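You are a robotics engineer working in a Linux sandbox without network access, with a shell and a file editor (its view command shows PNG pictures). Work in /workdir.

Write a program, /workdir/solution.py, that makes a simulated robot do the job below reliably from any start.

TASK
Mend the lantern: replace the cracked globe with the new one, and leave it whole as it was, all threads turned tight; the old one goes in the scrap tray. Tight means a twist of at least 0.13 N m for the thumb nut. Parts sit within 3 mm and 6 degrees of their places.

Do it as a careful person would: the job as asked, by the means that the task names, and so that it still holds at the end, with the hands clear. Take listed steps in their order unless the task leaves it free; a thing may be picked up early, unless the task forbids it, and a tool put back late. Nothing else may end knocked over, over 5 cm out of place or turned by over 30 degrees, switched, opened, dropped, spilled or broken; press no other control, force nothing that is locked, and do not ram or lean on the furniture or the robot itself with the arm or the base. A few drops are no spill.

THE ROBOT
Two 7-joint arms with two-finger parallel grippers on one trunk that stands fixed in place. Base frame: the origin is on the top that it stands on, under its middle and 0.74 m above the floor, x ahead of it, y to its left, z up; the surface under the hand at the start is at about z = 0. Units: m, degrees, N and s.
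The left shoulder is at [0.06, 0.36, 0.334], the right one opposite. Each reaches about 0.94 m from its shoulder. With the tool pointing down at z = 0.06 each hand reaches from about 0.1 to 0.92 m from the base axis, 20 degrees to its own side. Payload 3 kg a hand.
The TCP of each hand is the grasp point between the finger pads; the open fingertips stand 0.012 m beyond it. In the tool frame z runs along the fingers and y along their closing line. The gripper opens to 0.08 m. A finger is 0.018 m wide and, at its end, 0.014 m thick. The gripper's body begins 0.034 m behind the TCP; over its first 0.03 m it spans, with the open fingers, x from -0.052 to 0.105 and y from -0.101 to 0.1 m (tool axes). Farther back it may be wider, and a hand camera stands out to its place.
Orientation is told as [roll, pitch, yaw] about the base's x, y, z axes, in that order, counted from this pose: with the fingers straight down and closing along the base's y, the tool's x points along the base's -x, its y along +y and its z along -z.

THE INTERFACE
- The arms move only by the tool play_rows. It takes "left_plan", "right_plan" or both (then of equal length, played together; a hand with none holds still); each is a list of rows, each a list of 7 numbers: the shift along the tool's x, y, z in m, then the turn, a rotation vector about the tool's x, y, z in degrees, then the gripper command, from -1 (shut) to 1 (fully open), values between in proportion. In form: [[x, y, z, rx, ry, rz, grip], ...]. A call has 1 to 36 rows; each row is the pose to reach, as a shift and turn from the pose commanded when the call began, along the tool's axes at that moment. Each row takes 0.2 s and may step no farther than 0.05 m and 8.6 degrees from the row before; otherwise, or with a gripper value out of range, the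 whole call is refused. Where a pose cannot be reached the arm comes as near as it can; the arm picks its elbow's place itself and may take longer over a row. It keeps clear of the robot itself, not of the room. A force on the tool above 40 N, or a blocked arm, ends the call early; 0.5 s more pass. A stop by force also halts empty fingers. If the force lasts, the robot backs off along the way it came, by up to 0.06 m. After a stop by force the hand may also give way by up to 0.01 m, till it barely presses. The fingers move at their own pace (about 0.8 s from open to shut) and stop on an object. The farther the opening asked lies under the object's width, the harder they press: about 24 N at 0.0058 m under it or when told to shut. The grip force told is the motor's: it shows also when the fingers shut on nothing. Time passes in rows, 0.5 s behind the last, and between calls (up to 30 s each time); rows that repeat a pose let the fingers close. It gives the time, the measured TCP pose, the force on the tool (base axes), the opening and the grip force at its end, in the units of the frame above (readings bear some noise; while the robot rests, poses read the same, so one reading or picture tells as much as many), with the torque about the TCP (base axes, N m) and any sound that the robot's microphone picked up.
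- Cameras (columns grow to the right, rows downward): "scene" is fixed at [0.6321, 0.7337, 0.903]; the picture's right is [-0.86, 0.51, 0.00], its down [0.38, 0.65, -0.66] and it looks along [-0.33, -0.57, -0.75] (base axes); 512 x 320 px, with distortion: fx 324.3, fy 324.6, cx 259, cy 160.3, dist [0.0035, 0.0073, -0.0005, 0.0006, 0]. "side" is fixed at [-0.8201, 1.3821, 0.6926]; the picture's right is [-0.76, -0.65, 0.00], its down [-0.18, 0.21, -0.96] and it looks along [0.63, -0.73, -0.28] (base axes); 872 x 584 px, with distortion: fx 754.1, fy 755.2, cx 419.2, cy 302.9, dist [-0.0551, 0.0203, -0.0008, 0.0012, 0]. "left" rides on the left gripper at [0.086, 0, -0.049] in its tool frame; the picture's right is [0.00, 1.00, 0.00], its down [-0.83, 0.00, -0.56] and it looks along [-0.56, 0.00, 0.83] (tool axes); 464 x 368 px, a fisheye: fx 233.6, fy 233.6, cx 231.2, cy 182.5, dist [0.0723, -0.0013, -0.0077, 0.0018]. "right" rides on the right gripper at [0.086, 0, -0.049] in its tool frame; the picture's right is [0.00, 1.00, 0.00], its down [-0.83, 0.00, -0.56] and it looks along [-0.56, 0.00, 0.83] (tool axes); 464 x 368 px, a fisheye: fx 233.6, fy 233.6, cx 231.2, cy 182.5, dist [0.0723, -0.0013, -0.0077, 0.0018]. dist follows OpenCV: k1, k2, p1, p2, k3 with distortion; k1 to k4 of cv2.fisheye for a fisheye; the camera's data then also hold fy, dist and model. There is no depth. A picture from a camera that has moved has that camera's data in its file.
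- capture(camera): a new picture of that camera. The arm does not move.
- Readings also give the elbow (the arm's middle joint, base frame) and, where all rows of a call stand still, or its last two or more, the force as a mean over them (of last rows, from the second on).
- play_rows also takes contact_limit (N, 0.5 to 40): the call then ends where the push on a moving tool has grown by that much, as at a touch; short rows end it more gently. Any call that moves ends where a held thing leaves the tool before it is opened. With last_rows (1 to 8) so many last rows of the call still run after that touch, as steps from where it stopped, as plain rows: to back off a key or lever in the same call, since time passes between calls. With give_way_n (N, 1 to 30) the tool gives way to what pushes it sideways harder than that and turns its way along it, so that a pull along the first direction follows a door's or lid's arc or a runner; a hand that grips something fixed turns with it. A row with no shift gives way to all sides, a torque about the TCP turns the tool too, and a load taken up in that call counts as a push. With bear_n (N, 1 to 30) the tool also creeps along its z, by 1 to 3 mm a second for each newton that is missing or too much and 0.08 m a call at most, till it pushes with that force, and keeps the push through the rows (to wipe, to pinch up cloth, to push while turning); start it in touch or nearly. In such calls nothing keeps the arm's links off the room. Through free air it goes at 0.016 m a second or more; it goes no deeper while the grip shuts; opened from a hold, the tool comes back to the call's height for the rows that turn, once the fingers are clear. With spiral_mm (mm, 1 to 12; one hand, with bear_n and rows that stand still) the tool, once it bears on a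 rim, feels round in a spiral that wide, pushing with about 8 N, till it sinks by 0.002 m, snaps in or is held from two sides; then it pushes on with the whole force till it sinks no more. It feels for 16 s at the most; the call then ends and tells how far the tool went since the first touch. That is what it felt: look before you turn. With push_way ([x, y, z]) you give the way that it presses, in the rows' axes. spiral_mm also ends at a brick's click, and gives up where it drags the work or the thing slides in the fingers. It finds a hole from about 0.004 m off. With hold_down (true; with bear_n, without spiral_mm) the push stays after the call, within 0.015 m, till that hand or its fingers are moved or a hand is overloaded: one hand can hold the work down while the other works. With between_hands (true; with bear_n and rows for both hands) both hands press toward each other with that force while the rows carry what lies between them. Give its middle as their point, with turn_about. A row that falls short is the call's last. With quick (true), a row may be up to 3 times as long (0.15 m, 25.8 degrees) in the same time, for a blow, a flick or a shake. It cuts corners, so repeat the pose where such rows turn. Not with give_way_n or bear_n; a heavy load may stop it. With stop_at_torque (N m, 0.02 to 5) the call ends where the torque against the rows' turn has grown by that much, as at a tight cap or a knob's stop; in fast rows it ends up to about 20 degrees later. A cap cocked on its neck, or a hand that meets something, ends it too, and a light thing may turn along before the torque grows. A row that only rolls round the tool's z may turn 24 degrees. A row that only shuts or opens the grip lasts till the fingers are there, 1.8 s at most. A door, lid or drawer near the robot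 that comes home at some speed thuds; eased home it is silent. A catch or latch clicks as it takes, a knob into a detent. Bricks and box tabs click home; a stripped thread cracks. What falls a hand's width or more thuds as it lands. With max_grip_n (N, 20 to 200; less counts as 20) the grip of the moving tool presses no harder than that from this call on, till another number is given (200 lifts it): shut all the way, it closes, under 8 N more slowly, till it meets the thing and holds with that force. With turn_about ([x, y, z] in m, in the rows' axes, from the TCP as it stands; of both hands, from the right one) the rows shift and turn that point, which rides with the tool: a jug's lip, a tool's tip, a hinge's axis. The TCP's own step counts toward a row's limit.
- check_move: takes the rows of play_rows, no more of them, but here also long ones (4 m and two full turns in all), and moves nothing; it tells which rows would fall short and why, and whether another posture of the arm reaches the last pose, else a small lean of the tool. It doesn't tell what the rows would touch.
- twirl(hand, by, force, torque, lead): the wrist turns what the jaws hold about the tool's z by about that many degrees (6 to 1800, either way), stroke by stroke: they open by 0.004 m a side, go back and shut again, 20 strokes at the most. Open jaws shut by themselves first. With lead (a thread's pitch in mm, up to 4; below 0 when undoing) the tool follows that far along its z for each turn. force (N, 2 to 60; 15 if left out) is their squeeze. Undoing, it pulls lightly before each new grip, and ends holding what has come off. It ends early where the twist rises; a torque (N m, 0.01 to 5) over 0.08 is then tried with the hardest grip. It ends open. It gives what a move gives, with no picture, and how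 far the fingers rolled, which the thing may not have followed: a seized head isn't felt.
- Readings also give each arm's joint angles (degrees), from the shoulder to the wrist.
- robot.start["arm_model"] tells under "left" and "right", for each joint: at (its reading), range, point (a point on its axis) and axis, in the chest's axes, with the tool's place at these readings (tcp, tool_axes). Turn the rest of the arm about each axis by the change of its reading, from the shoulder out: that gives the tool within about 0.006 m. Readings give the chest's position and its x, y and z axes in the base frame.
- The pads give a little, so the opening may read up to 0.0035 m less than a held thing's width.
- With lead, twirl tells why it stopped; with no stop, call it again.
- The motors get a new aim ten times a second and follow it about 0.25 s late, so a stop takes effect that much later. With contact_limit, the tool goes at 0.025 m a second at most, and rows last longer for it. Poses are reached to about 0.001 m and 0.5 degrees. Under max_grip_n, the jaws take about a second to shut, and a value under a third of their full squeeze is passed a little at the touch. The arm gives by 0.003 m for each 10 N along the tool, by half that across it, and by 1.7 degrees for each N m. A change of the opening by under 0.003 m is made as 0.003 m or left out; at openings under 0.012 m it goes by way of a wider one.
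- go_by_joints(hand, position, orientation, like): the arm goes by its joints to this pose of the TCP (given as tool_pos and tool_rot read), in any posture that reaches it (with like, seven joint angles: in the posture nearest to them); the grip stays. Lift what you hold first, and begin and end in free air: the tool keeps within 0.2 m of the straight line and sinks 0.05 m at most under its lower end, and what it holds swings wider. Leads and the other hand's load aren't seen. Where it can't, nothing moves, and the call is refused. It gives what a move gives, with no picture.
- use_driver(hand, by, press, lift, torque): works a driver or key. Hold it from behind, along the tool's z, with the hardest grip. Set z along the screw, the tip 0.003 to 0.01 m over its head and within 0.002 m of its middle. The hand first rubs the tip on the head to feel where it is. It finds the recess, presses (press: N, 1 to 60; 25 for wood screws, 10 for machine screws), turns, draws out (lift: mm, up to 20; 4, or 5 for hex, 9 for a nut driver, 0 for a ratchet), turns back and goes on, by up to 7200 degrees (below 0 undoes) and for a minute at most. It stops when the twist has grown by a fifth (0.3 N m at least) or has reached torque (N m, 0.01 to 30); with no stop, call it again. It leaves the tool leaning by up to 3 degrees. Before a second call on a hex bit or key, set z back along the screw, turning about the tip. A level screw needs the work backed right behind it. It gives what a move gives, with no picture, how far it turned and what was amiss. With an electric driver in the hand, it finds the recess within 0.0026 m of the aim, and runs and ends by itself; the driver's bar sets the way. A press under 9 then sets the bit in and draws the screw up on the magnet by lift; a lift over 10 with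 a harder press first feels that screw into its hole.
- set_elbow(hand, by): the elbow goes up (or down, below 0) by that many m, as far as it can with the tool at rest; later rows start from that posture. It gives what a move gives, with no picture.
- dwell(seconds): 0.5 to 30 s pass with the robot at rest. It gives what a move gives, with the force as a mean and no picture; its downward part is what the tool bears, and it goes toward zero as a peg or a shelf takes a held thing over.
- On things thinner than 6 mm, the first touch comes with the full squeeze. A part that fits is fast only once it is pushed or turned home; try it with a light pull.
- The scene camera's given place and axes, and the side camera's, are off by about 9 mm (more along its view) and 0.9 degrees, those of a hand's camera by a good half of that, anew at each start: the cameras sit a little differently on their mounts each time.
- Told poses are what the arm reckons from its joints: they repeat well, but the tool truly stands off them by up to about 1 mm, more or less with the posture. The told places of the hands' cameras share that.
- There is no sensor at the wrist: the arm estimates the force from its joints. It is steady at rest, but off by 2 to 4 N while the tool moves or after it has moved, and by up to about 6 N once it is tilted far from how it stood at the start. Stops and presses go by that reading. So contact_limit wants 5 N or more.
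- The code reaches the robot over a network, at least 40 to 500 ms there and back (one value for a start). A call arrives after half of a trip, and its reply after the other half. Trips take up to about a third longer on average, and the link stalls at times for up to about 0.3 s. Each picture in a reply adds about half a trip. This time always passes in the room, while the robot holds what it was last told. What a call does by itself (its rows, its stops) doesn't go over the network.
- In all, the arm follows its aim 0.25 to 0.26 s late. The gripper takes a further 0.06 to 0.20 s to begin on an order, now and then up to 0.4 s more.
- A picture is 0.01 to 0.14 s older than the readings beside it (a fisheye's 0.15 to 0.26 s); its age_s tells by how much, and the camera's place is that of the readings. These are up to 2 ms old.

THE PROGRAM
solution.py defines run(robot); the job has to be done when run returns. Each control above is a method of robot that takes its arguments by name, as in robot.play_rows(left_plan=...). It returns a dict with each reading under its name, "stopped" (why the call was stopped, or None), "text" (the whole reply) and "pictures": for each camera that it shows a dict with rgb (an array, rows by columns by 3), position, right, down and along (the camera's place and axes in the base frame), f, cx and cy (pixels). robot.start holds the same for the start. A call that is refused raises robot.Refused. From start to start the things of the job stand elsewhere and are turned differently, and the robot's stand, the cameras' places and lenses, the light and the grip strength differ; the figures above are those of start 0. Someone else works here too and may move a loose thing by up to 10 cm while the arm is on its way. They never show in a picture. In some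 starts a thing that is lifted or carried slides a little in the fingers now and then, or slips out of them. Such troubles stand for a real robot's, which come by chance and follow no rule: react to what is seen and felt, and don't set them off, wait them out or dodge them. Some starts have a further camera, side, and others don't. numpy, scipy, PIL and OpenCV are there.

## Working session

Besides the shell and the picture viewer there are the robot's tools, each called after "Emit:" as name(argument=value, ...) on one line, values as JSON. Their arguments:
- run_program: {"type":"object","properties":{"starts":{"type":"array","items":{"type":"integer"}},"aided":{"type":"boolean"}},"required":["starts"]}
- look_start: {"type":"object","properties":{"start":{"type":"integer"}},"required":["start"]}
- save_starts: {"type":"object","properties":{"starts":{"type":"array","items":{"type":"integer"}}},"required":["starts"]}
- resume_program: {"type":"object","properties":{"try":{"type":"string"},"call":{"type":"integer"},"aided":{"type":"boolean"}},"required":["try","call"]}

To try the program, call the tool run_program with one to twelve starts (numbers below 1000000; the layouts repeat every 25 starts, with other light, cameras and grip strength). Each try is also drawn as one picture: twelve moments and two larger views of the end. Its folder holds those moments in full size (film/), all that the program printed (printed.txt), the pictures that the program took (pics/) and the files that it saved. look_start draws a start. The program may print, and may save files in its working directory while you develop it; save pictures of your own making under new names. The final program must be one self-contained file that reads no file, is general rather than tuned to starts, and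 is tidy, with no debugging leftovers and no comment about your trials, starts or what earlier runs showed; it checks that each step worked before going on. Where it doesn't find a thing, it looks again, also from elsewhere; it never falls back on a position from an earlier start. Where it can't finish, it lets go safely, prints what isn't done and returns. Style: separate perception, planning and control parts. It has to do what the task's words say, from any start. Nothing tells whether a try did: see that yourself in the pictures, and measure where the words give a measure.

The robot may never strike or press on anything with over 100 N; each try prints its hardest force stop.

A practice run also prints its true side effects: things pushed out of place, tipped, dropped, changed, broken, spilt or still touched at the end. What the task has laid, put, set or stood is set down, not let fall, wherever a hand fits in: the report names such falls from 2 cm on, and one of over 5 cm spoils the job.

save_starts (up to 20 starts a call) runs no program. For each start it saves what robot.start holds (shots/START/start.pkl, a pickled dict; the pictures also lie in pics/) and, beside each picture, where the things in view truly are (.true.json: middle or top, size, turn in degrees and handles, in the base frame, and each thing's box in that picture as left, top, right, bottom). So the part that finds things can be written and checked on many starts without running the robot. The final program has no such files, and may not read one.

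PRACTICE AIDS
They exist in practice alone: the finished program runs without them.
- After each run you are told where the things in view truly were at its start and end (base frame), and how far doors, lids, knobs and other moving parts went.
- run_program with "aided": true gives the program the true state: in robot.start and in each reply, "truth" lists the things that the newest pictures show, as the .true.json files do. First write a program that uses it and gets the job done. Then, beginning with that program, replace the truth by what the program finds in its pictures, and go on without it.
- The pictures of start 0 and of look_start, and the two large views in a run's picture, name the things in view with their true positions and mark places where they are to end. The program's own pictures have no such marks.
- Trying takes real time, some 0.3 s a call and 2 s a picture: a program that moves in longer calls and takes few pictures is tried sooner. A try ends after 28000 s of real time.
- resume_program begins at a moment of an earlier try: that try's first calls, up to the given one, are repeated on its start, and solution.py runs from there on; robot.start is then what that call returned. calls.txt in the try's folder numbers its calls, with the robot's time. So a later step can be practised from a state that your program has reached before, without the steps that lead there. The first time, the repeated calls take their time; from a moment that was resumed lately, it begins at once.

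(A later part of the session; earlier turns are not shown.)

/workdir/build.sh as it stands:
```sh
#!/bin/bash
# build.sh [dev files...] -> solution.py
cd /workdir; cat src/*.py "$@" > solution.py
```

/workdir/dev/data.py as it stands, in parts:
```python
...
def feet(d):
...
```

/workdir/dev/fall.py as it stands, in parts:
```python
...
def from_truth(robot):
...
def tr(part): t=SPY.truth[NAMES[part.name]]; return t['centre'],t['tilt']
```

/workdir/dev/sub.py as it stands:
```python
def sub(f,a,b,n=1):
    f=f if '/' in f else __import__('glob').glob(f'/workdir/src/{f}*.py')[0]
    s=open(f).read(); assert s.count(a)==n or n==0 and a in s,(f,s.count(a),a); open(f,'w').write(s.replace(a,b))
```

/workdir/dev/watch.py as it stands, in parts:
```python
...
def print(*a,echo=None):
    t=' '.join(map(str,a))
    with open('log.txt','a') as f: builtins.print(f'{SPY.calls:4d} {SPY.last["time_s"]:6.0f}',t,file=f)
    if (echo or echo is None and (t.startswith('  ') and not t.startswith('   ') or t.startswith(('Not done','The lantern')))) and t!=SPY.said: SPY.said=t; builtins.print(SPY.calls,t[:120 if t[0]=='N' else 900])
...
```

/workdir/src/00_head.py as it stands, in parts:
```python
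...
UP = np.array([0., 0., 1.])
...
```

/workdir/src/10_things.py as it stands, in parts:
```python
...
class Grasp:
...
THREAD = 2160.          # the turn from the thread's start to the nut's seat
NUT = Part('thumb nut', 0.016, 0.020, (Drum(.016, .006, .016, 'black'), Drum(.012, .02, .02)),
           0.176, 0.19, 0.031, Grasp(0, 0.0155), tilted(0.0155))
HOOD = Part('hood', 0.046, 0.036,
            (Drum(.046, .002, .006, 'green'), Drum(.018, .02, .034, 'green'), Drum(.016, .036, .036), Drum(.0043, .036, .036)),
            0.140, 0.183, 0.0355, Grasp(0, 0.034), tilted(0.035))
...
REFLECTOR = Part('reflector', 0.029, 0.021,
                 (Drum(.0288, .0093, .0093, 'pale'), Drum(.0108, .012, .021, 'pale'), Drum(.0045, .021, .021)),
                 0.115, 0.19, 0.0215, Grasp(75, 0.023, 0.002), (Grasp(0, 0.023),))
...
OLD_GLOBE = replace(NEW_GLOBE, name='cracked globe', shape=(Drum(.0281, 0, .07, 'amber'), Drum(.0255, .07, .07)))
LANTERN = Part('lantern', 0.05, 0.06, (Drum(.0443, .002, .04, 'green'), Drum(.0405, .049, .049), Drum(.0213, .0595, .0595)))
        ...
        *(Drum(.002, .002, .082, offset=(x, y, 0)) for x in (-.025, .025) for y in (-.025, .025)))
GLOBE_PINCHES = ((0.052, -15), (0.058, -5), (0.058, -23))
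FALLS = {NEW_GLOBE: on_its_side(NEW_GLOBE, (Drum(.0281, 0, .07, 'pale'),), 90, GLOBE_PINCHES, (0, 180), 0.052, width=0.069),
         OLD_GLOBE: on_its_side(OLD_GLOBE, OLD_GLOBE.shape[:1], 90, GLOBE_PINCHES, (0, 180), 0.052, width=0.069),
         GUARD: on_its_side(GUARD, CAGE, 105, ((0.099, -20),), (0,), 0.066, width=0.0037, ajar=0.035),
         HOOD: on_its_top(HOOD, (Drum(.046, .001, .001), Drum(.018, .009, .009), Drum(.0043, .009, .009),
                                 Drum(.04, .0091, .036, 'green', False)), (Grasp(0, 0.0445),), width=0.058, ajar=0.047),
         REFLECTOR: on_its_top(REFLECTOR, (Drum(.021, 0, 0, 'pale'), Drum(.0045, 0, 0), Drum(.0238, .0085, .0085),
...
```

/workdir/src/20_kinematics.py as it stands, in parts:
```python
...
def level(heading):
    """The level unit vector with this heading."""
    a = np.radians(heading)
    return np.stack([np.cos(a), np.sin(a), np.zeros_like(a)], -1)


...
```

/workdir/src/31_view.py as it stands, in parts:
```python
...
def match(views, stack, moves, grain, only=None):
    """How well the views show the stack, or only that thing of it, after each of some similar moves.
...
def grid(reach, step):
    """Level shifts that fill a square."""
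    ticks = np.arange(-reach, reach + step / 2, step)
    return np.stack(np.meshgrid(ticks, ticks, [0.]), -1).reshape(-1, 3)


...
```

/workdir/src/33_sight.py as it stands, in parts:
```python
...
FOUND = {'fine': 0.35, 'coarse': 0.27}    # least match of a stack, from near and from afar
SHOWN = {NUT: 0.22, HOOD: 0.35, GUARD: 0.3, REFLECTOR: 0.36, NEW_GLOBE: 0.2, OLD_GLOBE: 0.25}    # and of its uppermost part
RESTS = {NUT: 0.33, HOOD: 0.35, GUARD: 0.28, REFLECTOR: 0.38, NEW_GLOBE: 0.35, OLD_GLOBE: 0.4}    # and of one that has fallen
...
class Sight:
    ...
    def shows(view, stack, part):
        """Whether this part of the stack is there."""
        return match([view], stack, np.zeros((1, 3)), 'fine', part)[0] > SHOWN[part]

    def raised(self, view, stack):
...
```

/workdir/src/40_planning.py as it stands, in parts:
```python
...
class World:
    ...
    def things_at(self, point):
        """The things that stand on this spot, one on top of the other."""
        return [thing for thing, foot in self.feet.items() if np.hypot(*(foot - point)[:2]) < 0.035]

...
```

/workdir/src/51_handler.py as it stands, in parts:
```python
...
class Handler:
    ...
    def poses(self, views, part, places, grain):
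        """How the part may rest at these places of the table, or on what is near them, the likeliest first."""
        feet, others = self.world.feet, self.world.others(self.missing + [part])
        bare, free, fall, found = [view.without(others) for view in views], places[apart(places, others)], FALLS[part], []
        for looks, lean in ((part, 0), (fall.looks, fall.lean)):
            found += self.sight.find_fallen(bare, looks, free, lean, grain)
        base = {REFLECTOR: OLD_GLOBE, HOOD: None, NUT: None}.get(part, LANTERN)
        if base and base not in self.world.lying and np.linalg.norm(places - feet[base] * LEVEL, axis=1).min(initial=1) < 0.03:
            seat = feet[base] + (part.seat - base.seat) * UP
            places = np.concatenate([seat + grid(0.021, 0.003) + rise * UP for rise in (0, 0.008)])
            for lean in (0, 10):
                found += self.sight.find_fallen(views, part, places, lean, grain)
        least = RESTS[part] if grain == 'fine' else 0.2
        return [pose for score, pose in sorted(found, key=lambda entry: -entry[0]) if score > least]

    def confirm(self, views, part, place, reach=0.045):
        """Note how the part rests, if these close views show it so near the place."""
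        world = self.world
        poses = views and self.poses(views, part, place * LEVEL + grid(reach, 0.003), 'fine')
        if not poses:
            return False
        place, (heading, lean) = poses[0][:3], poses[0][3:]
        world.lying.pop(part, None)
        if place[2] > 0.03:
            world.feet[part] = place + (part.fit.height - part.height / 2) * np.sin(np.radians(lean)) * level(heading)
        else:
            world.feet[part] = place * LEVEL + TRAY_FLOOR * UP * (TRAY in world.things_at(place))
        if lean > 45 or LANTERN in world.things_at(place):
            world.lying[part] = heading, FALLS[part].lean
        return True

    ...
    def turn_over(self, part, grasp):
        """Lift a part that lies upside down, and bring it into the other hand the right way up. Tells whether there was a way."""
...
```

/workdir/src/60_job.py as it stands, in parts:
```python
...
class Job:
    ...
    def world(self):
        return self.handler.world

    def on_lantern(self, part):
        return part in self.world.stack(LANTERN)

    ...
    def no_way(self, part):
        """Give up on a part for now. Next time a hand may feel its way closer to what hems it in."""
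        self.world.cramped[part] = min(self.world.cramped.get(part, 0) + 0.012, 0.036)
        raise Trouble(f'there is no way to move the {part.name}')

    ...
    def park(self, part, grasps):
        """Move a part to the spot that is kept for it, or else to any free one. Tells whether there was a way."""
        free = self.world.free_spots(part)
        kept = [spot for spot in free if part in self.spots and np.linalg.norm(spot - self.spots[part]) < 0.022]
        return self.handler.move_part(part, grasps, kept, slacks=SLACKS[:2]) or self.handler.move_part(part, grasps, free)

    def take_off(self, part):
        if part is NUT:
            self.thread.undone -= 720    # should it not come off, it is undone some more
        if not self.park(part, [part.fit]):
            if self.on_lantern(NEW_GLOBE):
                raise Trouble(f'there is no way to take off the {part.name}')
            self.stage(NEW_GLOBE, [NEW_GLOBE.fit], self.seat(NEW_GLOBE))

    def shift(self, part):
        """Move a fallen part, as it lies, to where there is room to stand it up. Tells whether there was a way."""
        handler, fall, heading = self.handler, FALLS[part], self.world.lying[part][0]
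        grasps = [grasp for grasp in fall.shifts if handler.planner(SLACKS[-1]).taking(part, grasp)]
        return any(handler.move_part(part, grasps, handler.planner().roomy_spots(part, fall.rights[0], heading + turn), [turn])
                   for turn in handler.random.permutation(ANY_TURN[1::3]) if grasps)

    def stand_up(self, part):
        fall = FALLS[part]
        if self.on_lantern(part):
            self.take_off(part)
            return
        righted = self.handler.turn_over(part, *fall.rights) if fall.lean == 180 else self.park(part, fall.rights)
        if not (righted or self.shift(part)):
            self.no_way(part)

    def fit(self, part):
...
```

```bash
cd /workdir; cat src/40_planning.py
```

```text
# ---------------------------------------------------------------- planning

SPACE_CORNER = np.array([-0.5, -1.1, -0.02])
SPACE_CELL = 0.02
SPACE_SHAPE = (76, 111, 60)
LOOK_RISE = 0.06        # a look pose lies so far above the grasp
LOOK_BACK = 0.04        # and, for tilted fingers, so far behind it
FEELING_HEIGHT = 0.2    # below this a hand may feel its way to a part that is hemmed in
ENTRY_HEIGHT = 0.24     # no joint move ends lower than this
OVER_ROD = 0.212        # height of a part's foot while it is carried over the lantern
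OVER_TABLE = 0.055      # and while it is carried over the table or the tray
BESIDE = 0.125          # so far from the rod a part goes from the one height to the other
ROOM = 0.012            # least clearance of a planned move
OWN_ROOM, ARMS_ROOM = 0.012, 0.018    # what the robot adds to that within an arm, and between the arms
JOINT_ROOM = 7.
LEAST_FREEDOM = 0.004
LEAST_SWING = 50.       # of the hand over the nut
SLACKS = (1., 0.5, 0.25)    # the shares of these margins that are tried in turn
ANY_TURN = np.arange(-180., 181., 15)


def other(hand):
    return HANDS[hand == 'left']


def ball_gaps(a, a_radii, b, b_radii):
    """The least gap between two sets of balls, for each of n postures."""
    a, b = a.astype(np.float32), b.astype(np.float32)
    squares = (a * a).sum(-1)[:, :, None] + (b * b).sum(-1)[:, None] - 2 * a @ b.transpose(0, 2, 1)
    return (np.sqrt(np.abs(squares)) - np.float32(a_radii[:, None] + b_radii)).min((1, 2))


class World:
    """What stands on the table: the clutter as a height map, the things as upright cylinders."""

    def __init__(self, heights, top):
        self.feet = {}
        self.lying = {}     # the heading and lean of the axes of parts that have fallen
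        self.cramped = {}   # for parts that are hemmed in, how far a hand that feels its way may cut into the margins
        self.inside = map_distance(~top)
        self.open = top & (map_distance(heights == 0) < 0.035) & (trunk_distance(map_points()) > 0)
        cells = np.moveaxis(np.indices(SPACE_SHAPE), 0, -1) * SPACE_CELL + SPACE_CORNER
        self.field = trunk_distance(cells)
        for height in np.unique(heights[heights > 0]):
            across = map_lookup(map_distance(heights >= height), cells[:, :, 0])
            self.field = np.minimum(self.field, np.hypot(across[..., None], np.maximum(cells[..., 2] - height, 0)) - 0.01)

    def changed(self, feet):
        """The same world with these things elsewhere, or gone (None)."""
        world = copy(self)
        world.feet = {thing: foot for thing, foot in (self.feet | feet).items() if foot is not None}
        return world

    def distance(self, points):
        """Distance of points from the clutter and the trunk."""
        index = np.moveaxis((points - SPACE_CORNER) / SPACE_CELL, -1, 0)
        return ndimage.map_coordinates(self.field, index, order=1, mode='nearest')

    def rest(self, hand):
        """The posture of an idle arm. Its shoulder turns its narrow side to a lantern that stands close by."""
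        x, y, _ = ARM_FOOT - self.feet.get(LANTERN, 0 * UP) * MIRROR[hand]
        turn = np.clip(np.degrees(np.arctan2(x, -y)), -60, 60) * (np.hypot(x, y) < 0.22)
        return REST + turn * np.array([1, 0, -1, 0, 0, 0, 0])

    def extent(self, thing):
        """The radius and height of the room that a thing takes."""
        if thing not in self.lying:
            return thing.radius, thing.height
        return np.hypot(thing.radius, thing.height / 2), max(2 * thing.radius, thing.height)

    def way_out(self, part):
        """The small first step that frees a part which stands close to something fixed."""
        foot = self.feet[part]
        if LANTERN in self.things_at(foot):
            return np.zeros(3)
        steps = np.concatenate([length * level(np.arange(0., 360., 30)) for length in np.arange(0, 0.031, 0.005)])
        room = self.distance(foot + steps + 0.07 * UP) - part.radius
        step = steps[np.argmax(np.minimum(room, ROOM + 0.003) - 0.1 * np.linalg.norm(steps, axis=1))]
        return step + 0.005 * UP * step.any()

    def things_at(self, point):
        """The things that stand on this spot, one on top of the other."""
        return [thing for thing, foot in self.feet.items() if np.hypot(*(foot - point)[:2]) < 0.035]

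    def stack(self, thing):
        """The feet of all that stands on the same spot as this thing."""
        return {part: self.feet[part] for part in self.things_at(self.feet[thing])}

    def others(self, things):
        """The other things, with their feet."""
        return [(thing, foot) for thing, foot in self.feet.items() if thing not in things]

    def riders(self, part):
        """The things that go along when the part is lifted, itself included."""
        stack = self.things_at(self.feet[part])
        return [part] + [REFLECTOR] * (part in (OLD_GLOBE, NEW_GLOBE) and REFLECTOR in stack)

    def clearance(self, hand, joints, idle=None, skip=(), load=None):
        """The least room round the arm in each posture.

        idle is the other arm's posture unless it rests, skip lists things to leave out, load is (part, grasp) of what is held.
        """
        balls, tcp = arm_balls(hand, joints)
        idle = self.rest(other(hand)) if idle is None else idle
        moving, radii = balls[:, 4:], BALL_RADIUS[4:]
        links, wrist, shoulder = (BALL_LINK > 0) & (BALL_LINK < 7), slice(23, None), slice(0, 9)
        own = [(balls[:, links, 2] - BALL_RADIUS[links]).min(1),
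               ball_gaps(balls[:, wrist], BALL_RADIUS[wrist], balls[:, shoulder], BALL_RADIUS[shoulder]) - OWN_ROOM,
               ball_gaps(moving, radii, arm_balls(other(hand), idle)[0], BALL_RADIUS) - ARMS_ROOM]
        rooms = [(self.distance(moving) - radii).min(1)]
        if load:
            part, grasp = load
            rooms += [self.distance(tcp + (rise - grasp.height) * UP) - part.radius for rise in (0.01, part.height)]
        for thing, foot in self.feet.items():
            if thing not in skip:
                radius, top = np.add(self.extent(thing), (0, foot[2]))
                across = np.maximum(np.linalg.norm(moving[..., :2] - foot[:2], axis=-1) - radius, 0)
                rooms.append((np.hypot(across, np.maximum(moving[..., 2] - top, 0)) - radii).min(1))
                if load:
                    across = np.linalg.norm(tcp[:, :2] - foot[:2], axis=-1) - radius - part.radius
                    rooms.append(np.where(tcp[:, 2] - grasp.height - top > ROOM, 1, across))
        give = sum(cut * ((np.linalg.norm((tcp - self.feet[part]) * LEVEL, axis=1) < 0.09) & (tcp[:, 2] < FEELING_HEIGHT))
                   for part, cut in self.cramped.items() if part in self.feet)
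        return np.min([*own, np.min(rooms, 0) + give], 0)

    def free_spots(self, part, lanes=()):
        """Places on the table where the part can stand, clear of all else and of the lanes (rows of x, y, z, radius)."""
        spots = map_points()[::3, ::3].reshape(-1, 3)
        free = np.minimum(self.distance(spots + 0.02 * UP), map_lookup(self.inside, spots) - 0.02) > part.radius + 0.03
        free &= spots[:, 0] > 0.05
        for thing, foot in self.feet.items():
            if thing is not part:
                free &= np.linalg.norm(spots[:, :2] - foot[:2], axis=1) > self.extent(thing)[0] + part.radius + 0.04
        spots = spots[free]
        for x, y, z, radius in lanes:
            if z - radius < part.height + 2 * ROOM:
                spots = spots[np.hypot(spots[:, 0] - x, spots[:, 1] - y) > radius + part.radius + 2 * ROOM]
        return spots


def grasp_point(foot, heading, grasp):
    """Where the TCP is while it holds a part that stands here."""
    return foot + grasp.height * UP - grasp.short * level(heading)


def look_point(foot, heading, grasp):
    """Where the TCP is for a look at a part that it is to take, or has let go."""
    return grasp_point(foot, heading, grasp) + LOOK_RISE * UP - LOOK_BACK * grasp.tilt / 75 * level(heading)


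def entry_point(point):
    """The point in free air above this one."""
    return point + np.maximum(ENTRY_HEIGHT - point[..., 2:], 0) * UP


class Ways:
    """Many ways for one arm to do a move, followed side by side. Those that fail drop out.

    slack scales the margins that a way has to keep.
    """

    def __init__(self, world, hand, slack=1., **columns):
        self.world, self.hand, self.slack = world, hand, slack
        count = len(columns['joints'])
        self.columns = dict(room=np.ones(count), joint_room=np.full(count, 90.), freedom=np.ones(count)) | columns

    def __len__(self):
        return len(self.columns['joints'])

    def __getitem__(self, name):
        return self.columns[name]

    def take(self, index=slice(None), **columns):
        """Some of the ways, with new columns."""
        kept = {name: column[index] for name, column in self.columns.items()}
        return Ways(self.world, self.hand, self.slack, **kept | columns)

    def arrive(self, point, heading, tilt, rounds, **check):
        """The ways that get to these poses from where they are."""
        joints, miss, freedom = solve_ik(self.hand, self['joints'], point, tool_axes(heading, tilt), rounds)
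        ways = self.take(joints=joints, point=point, heading=heading, tilt=tilt, freedom=np.minimum(self['freedom'], freedom),
                         joint_room=np.minimum(self['joint_room'], joint_room(joints)))
        ways = ways.take((miss < 0.002) & (ways['joint_room'] > JOINT_ROOM * self.slack)
                         & (ways['freedom'] > LEAST_FREEDOM * self.slack))
        if len(ways):
            ways = ways.take(room=np.minimum(ways['room'], self.world.clearance(self.hand, ways['joints'], **check)))
        return ways.take(ways['room'] > ROOM * self.slack)

    def follow(self, point, turn=0., pitch=0., **check):
        """The ways that get along a straight line to these points while their heading and tilt change so much."""
        ways = self.take(shift=point - self['point'], spin=turn + np.zeros(len(self)), pitch=pitch + np.zeros(len(self)))
        steps = int(max(np.linalg.norm(ways['shift'], axis=1).max(initial=0) / 0.035,
                        np.hypot(ways['spin'], ways['pitch']).max(initial=0) / 12)) + 1
        for _ in range(steps):
            if len(ways):
                ways = ways.arrive(ways['point'] + ways['shift'] / steps, ways['heading'] + ways['spin'] / steps,
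                                   ways['tilt'] + ways['pitch'] / steps, 2 if len(self) > 1 else 4, **check)
        return ways

    def with_swing(self, **check):
        """The ways in which the hand has room to roll to and fro."""
        reach = []
        for sense in (-1, 1):
            free, angle = np.ones(len(self), bool), np.zeros(len(self))
            for step in range(10, 101, 10):
                joints = self['joints'] + sense * step * np.eye(7)[6]
                if free.any():
                    free &= (joint_room(joints) > JOINT_ROOM) & (self.world.clearance(self.hand, joints, **check) > ROOM / 2)
                angle[free] = step
            reach.append(sense * angle)
        ways = self.take(hindrance=self['hindrance'] + (200 - reach[1] + reach[0]) / 50)
        return ways.take(reach[1] - reach[0] >= LEAST_SWING * self.slack)

    def free_turn(self, sense, **check):
        """How far the hand of a single way can turn on the spot in this sense."""
        ways = self
        for turn in range(0, 90, 10):
            ways = ways.follow(ways['point'], 10 * sense, **check)
            if not (len(ways) and JOINT_MIN[6] + 20 < ways['joints'][0, 6] < JOINT_MAX[6] - 20):
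                return turn * sense
        return 90 * sense

    def first(self):
        return {name: column[0] for name, column in self.columns.items()}

    def merit(self):
        return (np.minimum(self['room'], 0.035) / 0.01 + np.minimum(self['joint_room'], 25) / 12
                + np.minimum(self['freedom'], 0.02) / 0.01 - self.columns.get('hindrance', 0))

    def best(self, count, cost=0.):
        return self.take(np.argsort(cost - self.merit())[:count])


@dataclass
class Plan:
    """How a part is taken, and where it goes."""
    hand: str
    grasp: Grasp
    entry: np.ndarray           # the posture in which the hand starts down
    heading: float              # of the fingers at the grasp
    merit: float
    goal: np.ndarray = None
    exit: np.ndarray = None     # the posture in which the hand ends, over the goal
    lanes: np.ndarray = None    # the room that the arm takes at both ends


class Planner:
    """Finds ways to move parts.

    slack scales the margins that they have to keep. failed lists the parts and plans that did not work out.
    """

    def __init__(self, world, random, slack=1., failed=()):
        self.world, self.random, self.slack, self.failed = world, random, slack, failed

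    def postures(self, hand, points, headings, tilt, tries, **check):
        """Postures that put the tool at one of the points, with the heading that belongs to it."""
        points, headings = np.repeat(points, tries, 0), np.repeat(headings, tries).astype(float)
        seeds = self.random.uniform([-120, -60, -120, 60, -140, 20, -170], [120, 80, 120, 165, 140, 150, 80],
                                    (len(headings), 7))
        ways = Ways(self.world, hand, self.slack, joints=seeds)
        ways = ways.arrive(points, headings, np.full(len(ways), float(tilt)), 25, **check)
        return ways.take(np.unique(np.round(ways['joints'] / 12), axis=0, return_index=True)[1])

    def pick_ways(self, hand, part, grasp):
        """Ways to come down on the part and take hold of it."""
        foot = self.world.feet[part]
        there = self.world.things_at(foot)
        headings, tries = np.arange(0., 360., 7.5 if grasp.tilt > 45 else 15), 40
        if grasp.spin is not None:
            headings, tries = np.array([self.world.lying[part][0] + grasp.spin]), 300
        ways = self.postures(hand, grasp_point(foot, headings, grasp), headings, grasp.tilt, tries, skip=there)
        ways = ways.follow(look_point(foot, ways['heading'], grasp), skip=there)
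        ways = ways.follow(entry_point(ways['point']), skip=there)
        ways = ways.take(entry=ways['joints'], first=ways['heading'])
        for place in (look_point, grasp_point):
            ways = ways.follow(place(foot, ways['heading'], grasp), skip=there)
        hindrance = np.zeros(len(ways))
        for thing, plan in self.failed:
            hindrance += 4 * (thing is part and plan.hand == hand) * (np.abs(ways['entry'] - plan.entry).max(1) < 40)
        return ways.take(held=ways['joints'], hindrance=hindrance)

    def stops(self, ways, part, grasp):
        """The corners of the ways' carrying paths, as the TCP's place with the turn and the pitch up to there (n, 5, 5).

        Unless it is a high one, a path keeps low while it is not over the lantern.
        """
        foot, put = self.world.feet[part], grasp.put or grasp
        goal, turn, high = ways['goal'], ways['turn'], ways['high'] | bool(grasp.put or part in self.world.cramped)
        off, onto = (LANTERN in self.world.things_at(place) for place in (foot, goal[0]))
        low = max(OVER_TABLE, 0.025 + foot[2] * (not off), 0.025 + goal[0, 2] * (not onto))
        first, second = (np.where(over, OVER_ROD + max(put.height, part.height), low + put.height)[:, None] * UP
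                         for over in (off | high & (not onto), np.full(len(high), onto)))
        near = np.minimum(BESIDE / (1e-6 + np.linalg.norm((goal - foot) * LEVEL, axis=1)), 1)
        share = np.where(high, not onto, near if off else 1 - near * onto)
        early = np.where(high, not onto, not off) * turn
        out = ways['point'] + self.world.way_out(part)
        end = grasp_point(goal, ways['heading'] + turn, put) * LEVEL
        bend = (out + share[:, None] * (end - out)) * LEVEL
        points = np.stack([out, out * LEVEL + first, bend + first, bend + second, end + second], 1)
        turns = np.column_stack([0 * turn, 0 * turn, early, 0 * turn, turn - early])
        return np.dstack([points, turns, np.outer(put.tilt - ways['tilt'], [0, 0, 1, 0, 0])])

    def carry_ways(self, ways, part, grasp, goals, turns, count):
        """Ways on from a hold of the part: up, across to one of the goals, down and away."""
        foot, put = self.world.feet[part], grasp.put or grasp
        there, carried = self.world.things_at(foot), self.world.riders(part)
        which, goal, turn, high = np.indices((len(ways), len(goals), len(turns), 2)).reshape(4, -1)
        length = np.linalg.norm(goals[goal, :2] - foot[:2], axis=1) / 0.12 + np.abs(turns[turn]) / 120
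        effort = length + high * (1.5 + length / 2)
        chosen = np.argsort(length + high + 1.5 * np.log(self.random.exponential(size=len(effort))))[:count]
        ways = ways.take(which[chosen], goal=goals[goal[chosen]], turn=turns[turn[chosen]], high=high[chosen] > 0,
                         effort=effort[chosen])
        ways = ways.take(stops=self.stops(ways, part, grasp))
        for index in range(5):
            stop, check = ways['stops'][:, index], dict(skip=there) if index < 2 else dict(skip=carried, load=(part, put))
            ways = ways.follow(stop[:, :3], stop[:, 3], stop[:, 4], **check)
        at_goal = self.world.things_at(goals[0]) + carried
        ways = ways.follow(grasp_point(ways['goal'], ways['heading'], put), skip=at_goal, load=(part, put))
        ways = ways.take(placed=ways['joints'])
        ways = ways.follow(look_point(ways['goal'], ways['heading'], put), skip=at_goal)
        return ways.follow(entry_point(ways['point']), skip=at_goal)

    def all_ways(self, part, grasps, goals, turns=ANY_TURN):
        """For each grasp and hand that can take the part to one of the goals, the ways to do so."""
        for grasp in grasps if len(goals) else ():
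            for hand in HANDS:
                ways = self.pick_ways(hand, part, grasp)
                if len(ways):
                    ways = self.carry_ways(ways.best(80), part, grasp, np.array(goals), np.array(turns, float), 2000)
                if len(ways):
                    yield grasp, ways

    def transfer(self, part, grasps, goals, postures, turns=ANY_TURN):
        """The best way to take the part to one of the goals, or None. postures tells how the arms stand now."""
        plans = []
        for grasp, ways in self.all_ways(part, grasps, goals, turns):
            cost = ways['effort'] + np.abs(ways['entry'] - postures[ways.hand]).max(1) / 150
            way = ways.best(1, cost).first()
            balls = arm_balls(ways.hand, np.array([way['held'], way['placed']]))[0]
            lanes = np.concatenate([balls, np.tile(BALL_RADIUS[:, None], (2, 1, 1))], 2).reshape(-1, 4)
            merit = (ways.merit() - cost).max() - abs(grasp.tilt) / 20
            plans.append(Plan(ways.hand, grasp, way['entry'], way['first'], merit, way['goal'], way['joints'], lanes))
        return max(plans, key=lambda plan: plan.merit, default=None)

    def taking(self, part, grasp, swing=False):
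        """The best way just to take hold of the part, with room to roll the hand if swing is asked for; or None."""
        plans = []
        for hand in HANDS:
            ways = self.pick_ways(hand, part, grasp)
            ways = (ways.with_swing(skip=self.world.stack(part)) if swing else ways).best(1)
            if len(ways):
                plans.append(Plan(hand, grasp, ways['entry'][0], ways['first'][0], ways.merit()[0]))
        return max(plans, key=lambda plan: plan.merit, default=None)

    def spots_in_reach(self, part, grasps, goal, spots):
        """Those of the spots from which the part could be taken to the goal."""
        planner = Planner(self.world.changed({part: goal}), self.random, self.slack)
        found = [ways['goal'][ways.merit() > ways.merit().max() - 2] for _, ways in planner.all_ways(part, grasps, spots)]
        return np.unique(np.concatenate(found), axis=0) if found else spots[:0]

    def roomy_spots(self, part, grasp, heading):
        """Other spots than its own, on which a hand could take the part with this grasp and heading."""
        spots = self.world.free_spots(part)
        points = grasp_point(spots[np.linalg.norm(spots - self.world.feet[part], axis=1) > 0.03], heading, grasp)
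        found = [self.postures(hand, points, np.full(len(points), heading), grasp.tilt, 10, skip=[part])['point'] for hand in HANDS]
        return np.unique(np.concatenate(found), axis=0) - grasp_point(0, heading, grasp)

    def share_out_table(self, postures):
        """A spot for each part, such that none is in the way when another goes on or off the lantern.

        The new globe keeps its place if it can.
        """
        lantern, place = self.world.feet[LANTERN], self.world.feet[NEW_GLOBE]
        for keep_place, slack in ((True, 1), (False, 1), (True, 0.5), (False, 0.5), (True, 0.5), (False, 0.5)):
            world = self.world.changed({part: None for part in self.world.feet if part.fit})
            planner, lanes, spots = Planner(world, self.random, slack), [(*place, NEW_GLOBE.radius + 0.03)], {}
            for part in (NEW_GLOBE, OLD_GLOBE, GUARD, HOOD, NUT):
                choices = [world.free_spots(part, lanes)]
                if part is NEW_GLOBE:
                    choices = [place[None] if keep_place else planner.spots_in_reach(part, part.loose, place, choices[0])]
                if part is OLD_GLOBE:
                    tray = world.feet[TRAY] + TRAY_FLOOR * UP
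                    choices.insert(0, planner.spots_in_reach(part, part.loose, tray, choices[0]))
                world.feet[part] = lantern + part.seat * UP
                plan = next(filter(None, (planner.transfer(part, [part.fit], goals, postures) for goals in choices)), None)
                if plan is None:
                    break
                spots[part] = world.feet[part] = plan.goal
                lanes += list(plan.lanes)
            else:
                return spots
        return {}

    def route(self, hand, start, goal, **check):
        """Postures that lead from start to goal, straight in the joints from each to the next; or None."""
        ends = np.array([start, goal])
        room = self.world.clearance(hand, ends, **check).min()
        margin = min(0.03, 0.8 * room, room - 0.002)
        floor = min(NUT.seat + NUT.height, arm_balls(hand, ends)[0][:, 9:, 2].min() - 0.02)

        def clear(a, b):
            a, b = np.broadcast_arrays(a, b)
            good = np.ones(len(a), bool)
            for share in self.random.permutation(np.linspace(0, 1, int(np.abs(a - b).max(initial=0) / 3) + 2)):
                if good.any():
                    joints = (a + share * (b - a))[good]
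                    good[good] = ((self.world.clearance(hand, joints, **check) > margin)
                                  & (arm_balls(hand, joints)[0][:, 9:, 2].min(1) > floor))
            return good

        if clear(ends[:1], goal)[0]:
            return [goal]
        for spread in (15, 30, 45, 60, 60, 90, 90):
            vias = start + self.random.uniform(0, 1, (200, 1)) * (goal - start) + self.random.normal(0, spread, (200, 7))
            vias = np.clip(vias, JOINT_MIN + 15, JOINT_MAX - 15)
            tcp = arm_balls(hand, vias)[1]
            vias = vias[(tcp[:, 2] < 0.8) & (tcp[:, 0] > -0.1)]
            first, second = vias[clear(start, vias)], vias[clear(vias, goal)]
            pairs = np.array([(a, b) for a in first for b in second]).reshape(-1, 2, 7)
            length = np.linalg.norm(np.diff(pairs, axis=1, prepend=ends[None, :1].repeat(len(pairs), 0),
                                            append=ends[None, 1:].repeat(len(pairs), 0)), axis=2).sum(1)
            pairs = pairs[np.argsort(length)[:150]]
            for a, b in pairs[clear(pairs[:, 0], pairs[:, 1])][:1]:
                return [a, b, goal]
        return None
```

```bash
cd /workdir; for k in "cracked globe 2" "lantern 4"; do grep -h " $k " runs/0[345][24]_*/log.txt | grep -E "_(look|left|base|seek) " | grep -v NONE | sed -e 's/.* top //' -e 's/ err.*//' | sort -n | awk '{a[NR]=$1} END{printf "%d: ", NR; for(i=1;i<=40;i++) printf "%s ",a[i]; print "med",a[int(NR/2)]}'; done;  grep -h " cracked globe 2 " runs/052_start209/log.txt | grep -v NONE | sed -e 's/.* top //' -e 's/ err.*//' | sort -n | tr '\n' ' '
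```

```text
132: 0.31 0.32 0.32 0.33 0.34 0.34 0.34 0.34 0.37 0.38 0.39 0.4 0.41 0.42 0.42 0.42 0.42 0.42 0.43 0.44 0.45 0.46 0.46 0.47 0.47 0.48 0.52 0.53 0.56 0.57 0.6 0.6 0.61 0.64 0.65 0.67 0.69 0.7 0.71 0.71 med 0.77
144: 0.36 0.41 0.42 0.43 0.43 0.44 0.45 0.46 0.48 0.48 0.48 0.49 0.49 0.49 0.49 0.5 0.51 0.51 0.52 0.52 0.52 0.52 0.52 0.52 0.52 0.52 0.52 0.52 0.53 0.53 0.53 0.53 0.53 0.54 0.54 0.54 0.54 0.54 0.54 0.55 med 0.59
0.31 0.32 0.32 0.33 0.34 0.34 0.34 0.34 0.37 0.38 0.39 0.4 0.41 0.42 0.42 0.42 0.42 0.42 0.43 0.44 0.45 0.46 0.46 0.47 0.47 0.48 0.52 0.53 0.56 0.57 0.6 0.6 0.61 0.65 
```

```bash
cd /workdir/dev; python3 - <<'E'
from sub import sub
sub('51',"""        base = {REFLECTOR: OLD_GLOBE, HOOD: None, NUT: None}.get(part, LANTERN)
""","""        base = {REFLECTOR: OLD_GLOBE, HOOD: None}.get(part, LANTERN)
""")
sub('51',"""            places = np.concatenate([seat + grid(0.021, 0.003) + rise * UP for rise in (0, 0.008)])
            for lean in (0, 10):
""","""            reach, askew = (0.003, 25) if part is NUT else (0.021, 10)
            places = np.concatenate([seat + grid(reach, 0.003) + rise * UP for rise in (0, 0.008)])
            for lean in (0, askew):
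""")
sub('51',"""        if lean > 45 or LANTERN in world.things_at(place):
""","""        if lean > 8 or part is not NUT and LANTERN in world.things_at(place):
""")
sub('33',"SHOWN = {NUT: 0.22,","SHOWN = {NUT: 0.4,")
sub('33',"""        \"\"\"Whether this part of the stack is there.\"\"\"
        return match([view], stack, np.zeros((1, 3)), 'fine', part)[0] > SHOWN[part]
""","""        \"\"\"Whether this part of the stack is there, and level. The reflector shows better away from the lantern.\"\"\"
        least = SHOWN[part] + 0.15 * (part is REFLECTOR and LANTERN not in stack)
        return match([view], stack, np.zeros((1, 3)), 'fine', part)[0] > least
""")
sub('60',"""        fall = FALLS[part]
        if self.on_lantern(part):
            self.take_off(part)
            return
        righted = self.handler.turn_over(part, *fall.rights) if fall.lean == 180 else self.park(part, fall.rights)
        if not (righted or self.shift(part)):
            self.no_way(part)
""","""        \"\"\"Set a part upright on the table. It has fallen over, or rests askew on the lantern or the cracked globe.\"\"\"
        fall = FALLS[part]
        if self.on_lantern(part):
            self.take_off(part)
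            return
        if self.world.feet[part][2] > 0.03:
            righted = self.park(part, ASKEW_GRASPS)
        elif fall.lean == 180:
            righted = self.handler.turn_over(part, *fall.rights) or self.shift(part)
        else:
            righted = self.park(part, fall.rights) or self.shift(part)
        if not righted:
            self.no_way(part)
""")
sub('10',"""GLOBE_PINCHES = (""","""ASKEW_GRASPS = tuple(Grasp(0, 0.0255, spin=spin) for spin in (0, 180))    # of a leaning reflector, across its lean
GLOBE_PINCHES = (""")
E
grep "fallen" ../runs/052_start209/log.txt | cut -c1-170 | head; grep -n "put on the reflector" ../runs/052_start209/log.txt | head -2; cat e63.py; cat e62.py; cat fall.py
```

```text
113: 320    565 put on the reflector
125: 334    589 put on the reflector
# practice: the whole job (less the tightening), with the fingers opened on purpose during two of the carries
def run(robot):
    global SPY
    SPY=Spy(robot); J=SPY.job=Job(SPY); H=J.handler
    rng=np.random.default_rng(int(robot.start['pictures']['scene']['rgb'].sum())+SEED)
    offs=[(GUARD,1),(HOOD,1),(OLD_GLOBE,1),(NUT,1)]; ons=[(GUARD,0),(NEW_GLOBE,0),(HOOD,0),(REFLECTOR,0),(OLD_GLOBE,0),(NUT,0)]
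    todo={offs[rng.choice(4,p=[.3,.25,.3,.15])]:rng.integers(3,13),ons[rng.choice(6,p=[.27,.33,.13,.12,.08,.07])]:rng.integers(2,9)}
    play=Arm.play
    def my_play(arm,poses,**o):
        L=H.load; key=L and (L.part,int(LANTERN in H.world.things_at(L.places[0])))
        if key in todo and arm.grip==-1 and len(L.places)>1:
            if todo[key]<len(poses):
                n=todo.pop(key); n and play(arm,poses[:n],**o); print('  DROP',L.part.name,'off' if key[1] else 'on','at',L.foot().round(2),echo=True)
                arm.grip=1.; play(arm,[arm.aim]); time.sleep(1); arm.aim=arm.point,arm.aim[1]; arm.grip=-1.; play(arm,[arm.aim]); arm.stopped='the held thing left the tool'; return False
            todo[key]-=len(poses)
        return play(arm,poses,**o)
    Arm.play=my_play
    steps=J.steps_left; J.steps_left=lambda:[s for s in steps() if not s[0].startswith('tighten')]
    try: J.run(); print('  END',{p.name[:6]:SPY.truth[NAMES[p.name]]['tilt'] for p in FALLS if SPY.truth.get(NAMES[p.name],{}).get('tilt')},echo=True)
    except Exception: print('CRASH',traceback.format_exc()[-900:],echo=True)
SEED=0
ONLY_=[]
def run(robot):
  J,H=from_truth(robot); W=H.world; H.first_edges=0; H.first_bare=1.
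  try:
    H.missing=[p for p in (OLD_GLOBE,NEW_GLOBE,GUARD,HOOD,REFLECTOR,NUT) if p in W.lying or not J.on_lantern(p) and p in (NUT,GUARD)]
    for p in H.missing: W.feet[p]=W.feet[p]+[.008,-.006,0]
    ONLY=ONLY_ and [p for p in H.missing if p.name in ONLY_]; H.missing=ONLY or H.missing
    for p in H.missing: W.lying.pop(p,0)
    steps=J.steps_left
    J.steps_left=lambda:[s for s in steps() if s[0].startswith(('look','stand','put down')) and (not ONLY_ or any(n in s[0] for n in ONLY_))]
    global MOST_TROUBLES,MOST_STEPS; MOST_TROUBLES=14; MOST_STEPS=34
    J.run(); print('  END',{p.name:tr(p)[1] for p in FALLS})
  except Exception: print('CRASH',traceback.format_exc()[-600:],echo=True)
# harness: take up a resumed state, with the places from the truth
def from_truth(robot):
    global SPY
    SPY=Spy(robot); J=SPY.job=Job(SPY); H=J.handler
    H.world.field[:]=trunk_distance(np.moveaxis(np.indices(SPACE_SHAPE),0,-1)*SPACE_CELL+SPACE_CORNER)
    views=H.look_round(0.); top=table_top(views); feet={}; lying={}
    for p in (*WHOLE,TRAY,NEW_GLOBE):
        t=SPY.truth[NAMES[p.name]]; feet[p]=true_foot(p)
        if t.get('tilt',0)>8: feet[p]=feet[p]*LEVEL; lying[p]=(0,t['tilt'])
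    H.world=World(clutter_heights(views,top,feet),top).changed(feet); H.world.lying=lying
    J.spots={}; J.thread.undone=OFF_THREAD; J.thread.tight=False
    print('   ',{p.name:(f.round(2).tolist(),lying.get(p,(0,0))[1]) for p,f in feet.items() if p.fit})
    return J,H
def tr(part): t=SPY.truth[NAMES[part.name]]; return t['centre'],t['tilt']
```

```bash
cd /workdir; cat > dev/e64.py <<'E'
# practice: go on from a resumed state in which a part rests askew, without being told so
def run(robot):
  J,H=from_truth(robot); W=H.world
  try:
    H.first_edges=0; H.first_bare=1.
    for p,base,dz in ((NUT,LANTERN,.1835),(REFLECTOR,OLD_GLOBE,.063)):
        if p in W.lying: W.lying.pop(p); W.feet[p]=W.feet[base]+dz*UP
    J.thread.undone=THREAD
    J.run(); print('  END',{p.name:tr(p)[1] for p in FALLS},echo=True)
  except Exception: print('CRASH',traceback.format_exc()[-600:],echo=True)
E
./build.sh dev/watch.py dev/fall.py dev/e64.py; tail -3 runs/052_start202/calls.txt | cut -c1-100; sed -n '499,502p' runs/052_start206/calls.txt | cut -c1-100
```

```text
574 1104.2 s go_by_joints
575 1106.2 s go_by_joints
576 1108.7 s go_by_joints
499 923.7 s play_rows
500 924.3 s capture
501 926.3 s go_by_joints
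502 926.9 s capture
```

Emit:
resume_program(try="052_start206", call=500, aided=true)

```text
start 206: the program ran to its end; ended at 1335 s after 265 calls; force stops 0; side effects: none; picture: runs/053_start206/film.png
truly, at the start (base frame, m): lantern base middle [0.259, 0.14, 0.095], turned -81.0 degrees; new globe middle [0.084, 0.205, 0.035], turned -97.0 degrees; lantern reflector middle [0.259, 0.142, 0.126], turned -81.0 degrees; wire guard middle [0.259, 0.142, 0.101], turned -81.0 degrees; lantern hood middle [0.259, 0.142, 0.158], turned -81.0 degrees; thumb nut middle [0.259, 0.142, 0.186], turned -81.0 degrees; cracked globe middle [0.259, 0.142, 0.087], turned -81.0 degrees; lamp scrap top [0.194, -0.16, 0.004], turned -72.0 degrees; leaflet middle [0.437, 0.549, 0.133], turned -80.0 degrees; spare globes box middle [0.6, 0.0, 0.045], turned -89.0 degrees; lamp cells box middle [0.6, -0.24, 0.035], turned -92.0 degrees
truly, at the end (base frame, m): lantern base middle [0.255, 0.138, 0.095], turned -81.0 degrees; new globe middle [0.255, 0.14, 0.087], turned -119.0 degrees; wire guard middle [0.255, 0.14, 0.101], turned -82.0 degrees; lantern hood middle [0.255, 0.14, 0.158], turned -68.0 degrees; thumb nut middle [0.255, 0.14, 0.186], turned 101.0 degrees; cracked globe middle [0.193, -0.161, 0.039], turned -149.0 degrees; lamp scrap top [0.194, -0.16, 0.004], turned -72.0 degrees
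35   the thumb nut is not to be seen
259     tight -52 from base -59.0 nut 150.0 rel 209.0 z 0.193 to base -81.0 nut 101.0 rel 182.0 z 0.186
265 The lantern is mended.
265   END {'new globe': 0, 'cracked globe': 0, 'guard': 0, 'hood': 0, 'reflector': 0, 'thumb nut': 0}
```

Emit:
resume_program(try="052_start209", call=320, aided=true)

```text
start 209: the program ran to its end; ended at 1494 s after 586 calls; force stops 0; side effects: none; picture: runs/054_start209/film.png
truly, at the start (base frame, m): lantern base middle [0.075, 0.148, 0.095], turned -129.0 degrees; new globe middle [0.191, 0.014, 0.035], turned -141.0 degrees; wire guard middle [0.077, 0.15, 0.101], turned -129.0 degrees; lantern hood middle [0.077, 0.15, 0.158], turned -129.0 degrees; thumb nut middle [0.077, 0.15, 0.186], turned -129.0 degrees; cracked globe middle [0.077, 0.15, 0.087], turned -129.0 degrees; lamp scrap top [0.184, -0.205, 0.004], turned -70.0 degrees; spare globes box middle [0.55, -0.05, 0.045], turned -89.0 degrees; leaflet middle [0.401, 0.332, 0.133], turned -106.0 degrees; lamp cells box middle [0.55, -0.29, 0.035], turned -92.0 degrees
truly, at the end (base frame, m): lantern base middle [0.079, 0.156, 0.095], turned -120.0 degrees; new globe middle [0.081, 0.158, 0.087], turned 62.0 degrees; lantern reflector middle [0.081, 0.158, 0.125], turned -127.0 degrees; wire guard middle [0.081, 0.158, 0.1], turned -105.0 degrees; lantern hood middle [0.081, 0.158, 0.158], turned -123.0 degrees; thumb nut middle [0.081, 0.158, 0.186], turned -26.0 degrees; cracked globe middle [0.186, -0.2, 0.039], turned -75.0 degrees; lamp scrap top [0.184, -0.205, 0.004], turned -70.0 degrees
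43   the reflector is not to be seen
187   the right hand did not get there: stopped in row 5 (right hand): the held thing left the tool; the commanded pose is now the measured one
209   there is no way on for the reflector
582     tight -42 from base -113.0 nut 15.0 rel 128.0 z 0.193 to base -120.0 nut -26.0 rel 94.0 z 0.186
586 The lantern is mended.
586   END {'new globe': 0, 'cracked globe': 0, 'guard': 0, 'hood': 0, 'reflector': 0, 'thumb nut': 0}
```

```bash
cd /workdir; cp -r src old/src_ctx8; sed -n '1,60p' runs/053_start206/log.txt | grep -v stroke | cut -c1-160 | head -48
```

```text
  28    968     {'cracked globe': ([0.19, -0.16, 0.0], 0), 'reflector': ([0.25, 0.14, 0.12], 0), 'guard': ([0.25, 0.14, 0.05], 0), 'hood': ([0.25, 0.14, 0.14], 
  28    968 tighten the thumb nut
  28    968      right tilt 0 hd 270.0 goal False merit 7.6
  35    984       [truth] p009_r_look thumb nut off [-4.5, 1.4, 0.5] tilt 33
  35    984       find p009_r_look lantern 7 shift [-0.8, 0.1, 0.8] q 0.53 top 0.1 err [-0.8, 0.1]
  35    984   the thumb nut is not to be seen
  35    984      recovered; missing ['thumb nut'] load None
  35    984 look for the thumb nut
  37    987       [truth] p010_r_seek thumb nut off [-3.6, 1.3, 0.5] tilt 33
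  40    991       [truth] p011_r_seek thumb nut off [-3.6, 1.3, 0.5] tilt 33
  40    991       find p011_r_seek lantern 7 shift [0.1, -0.2, 0.7] q 0.52 top 0.12 err [-0.7, -0.1]
  40    991       fallen p011_r_seek thumb nut fine 2 0.09 [0.279, 0.11, 0.0] [-37.0, 0.0] true [0.249, 0.145, 0.194] 33
  40    991       fallen p011_r_seek thumb nut fine 2 0.11 [0.284, 0.178, 0.0] [7.0, 180.0] true [0.249, 0.145, 0.194] 33
  40    991       fallen p011_r_seek thumb nut fine 2 0.40 [0.25, 0.146, 0.184] [-13.0, 0.0] true [0.249, 0.145, 0.194] 33
  40    991       fallen p011_r_seek thumb nut fine 2 0.48 [0.248, 0.146, 0.184] [166.0, 27.0] true [0.249, 0.145, 0.194] 33
  40    991 stand the thumb nut up
  40    991      right tilt 0 hd 315.0 goal [0.39 0.12 0.  ] merit 4.2
  43    998       [truth] p012_r_look thumb nut off [3.1, -1.2, 0.0] tilt 33
  43    998       fallen p012_r_look thumb nut fine 1 true [0.249, 0.145, 0.194] 33
  43    998       fallen p012_r_look thumb nut fine 1 true [0.249, 0.145, 0.194] 33
  43    998       fallen p012_r_look thumb nut fine 1 0.33 [0.249, 0.145, 0.184] [-12.0, 0.0] true [0.249, 0.145, 0.194] 33
  43    998       fallen p012_r_look thumb nut fine 1 0.48 [0.248, 0.146, 0.183] [156.0, 29.0] true [0.249, 0.145, 0.194] 33
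  46   1004      carry high False turn 0.0 goal [0.39 0.12 0.  ]
  48   1006       find p013_r_lift lantern 6 shift [0.0, -0.4, 0.7] q 0.63 top 0.71 err [-0.7, -0.5]
  52   1013       [stop] play_rows stopped in row 10 (right hand): the force on the tool changed by as much as was asked; the commanded pose now 
  52   1016       sink gap 0.9 off [0.6, 0.5, 0.9] force [-1.2 -2.8  1.9]
  55   1019       [truth] p014_r_left thumb nut off [10.0, -16.0, 0.0] tilt 0
  55   1019       find p014_r_left thumb nut 1 shift [9.2, -14.8, -0.4] q 0.69 top 0.69 err [-0.8, 1.2]
  56   1022 put on the thumb nut
  58   1025       find p015_r_base lantern 6 shift [-0.0, -0.2, 0.5] q 0.69 top 0.78 err [-0.8, -0.4]
  59   1028      right tilt 0 hd 315.0 goal [0.25 0.14 0.18] merit 5.4
  61   1030       find p016_r_look thumb nut 1 shift [0.7, -0.2, -1.1] q 0.78 top 0.78 err [-0.1, 1.0]
  63   1034       find p017_r_look thumb nut 1 shift [-0.9, 0.2, 0.1] q 0.73 top 0.73 err [-1.0, 1.2]
  66   1040      carry high False turn 0.0 goal [0.253 0.143 0.184]
  71   1047       [stop] play_rows stopped in row 19 (right hand): the force on the tool changed by as much as was asked; the commanded pose now 
  71   1052       sink gap 0.1 off [0.8, 1.2, 0.1] force [-0.7 -0.8  0.6]
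  74   1055       find p018_r_left lantern 7 shift [0.4, 0.3, -0.1] q 0.64 top 0.49 err [-0.4, 1.0]
  75   1057 tighten the thumb nut
  75   1057      right tilt 0 hd 285.0 goal False merit 7.6
  80   1066       find p019_r_look lantern 7 shift [0.5, -0.2, 0.5] q 0.68 top 0.62 err [0.1, 0.8]
```

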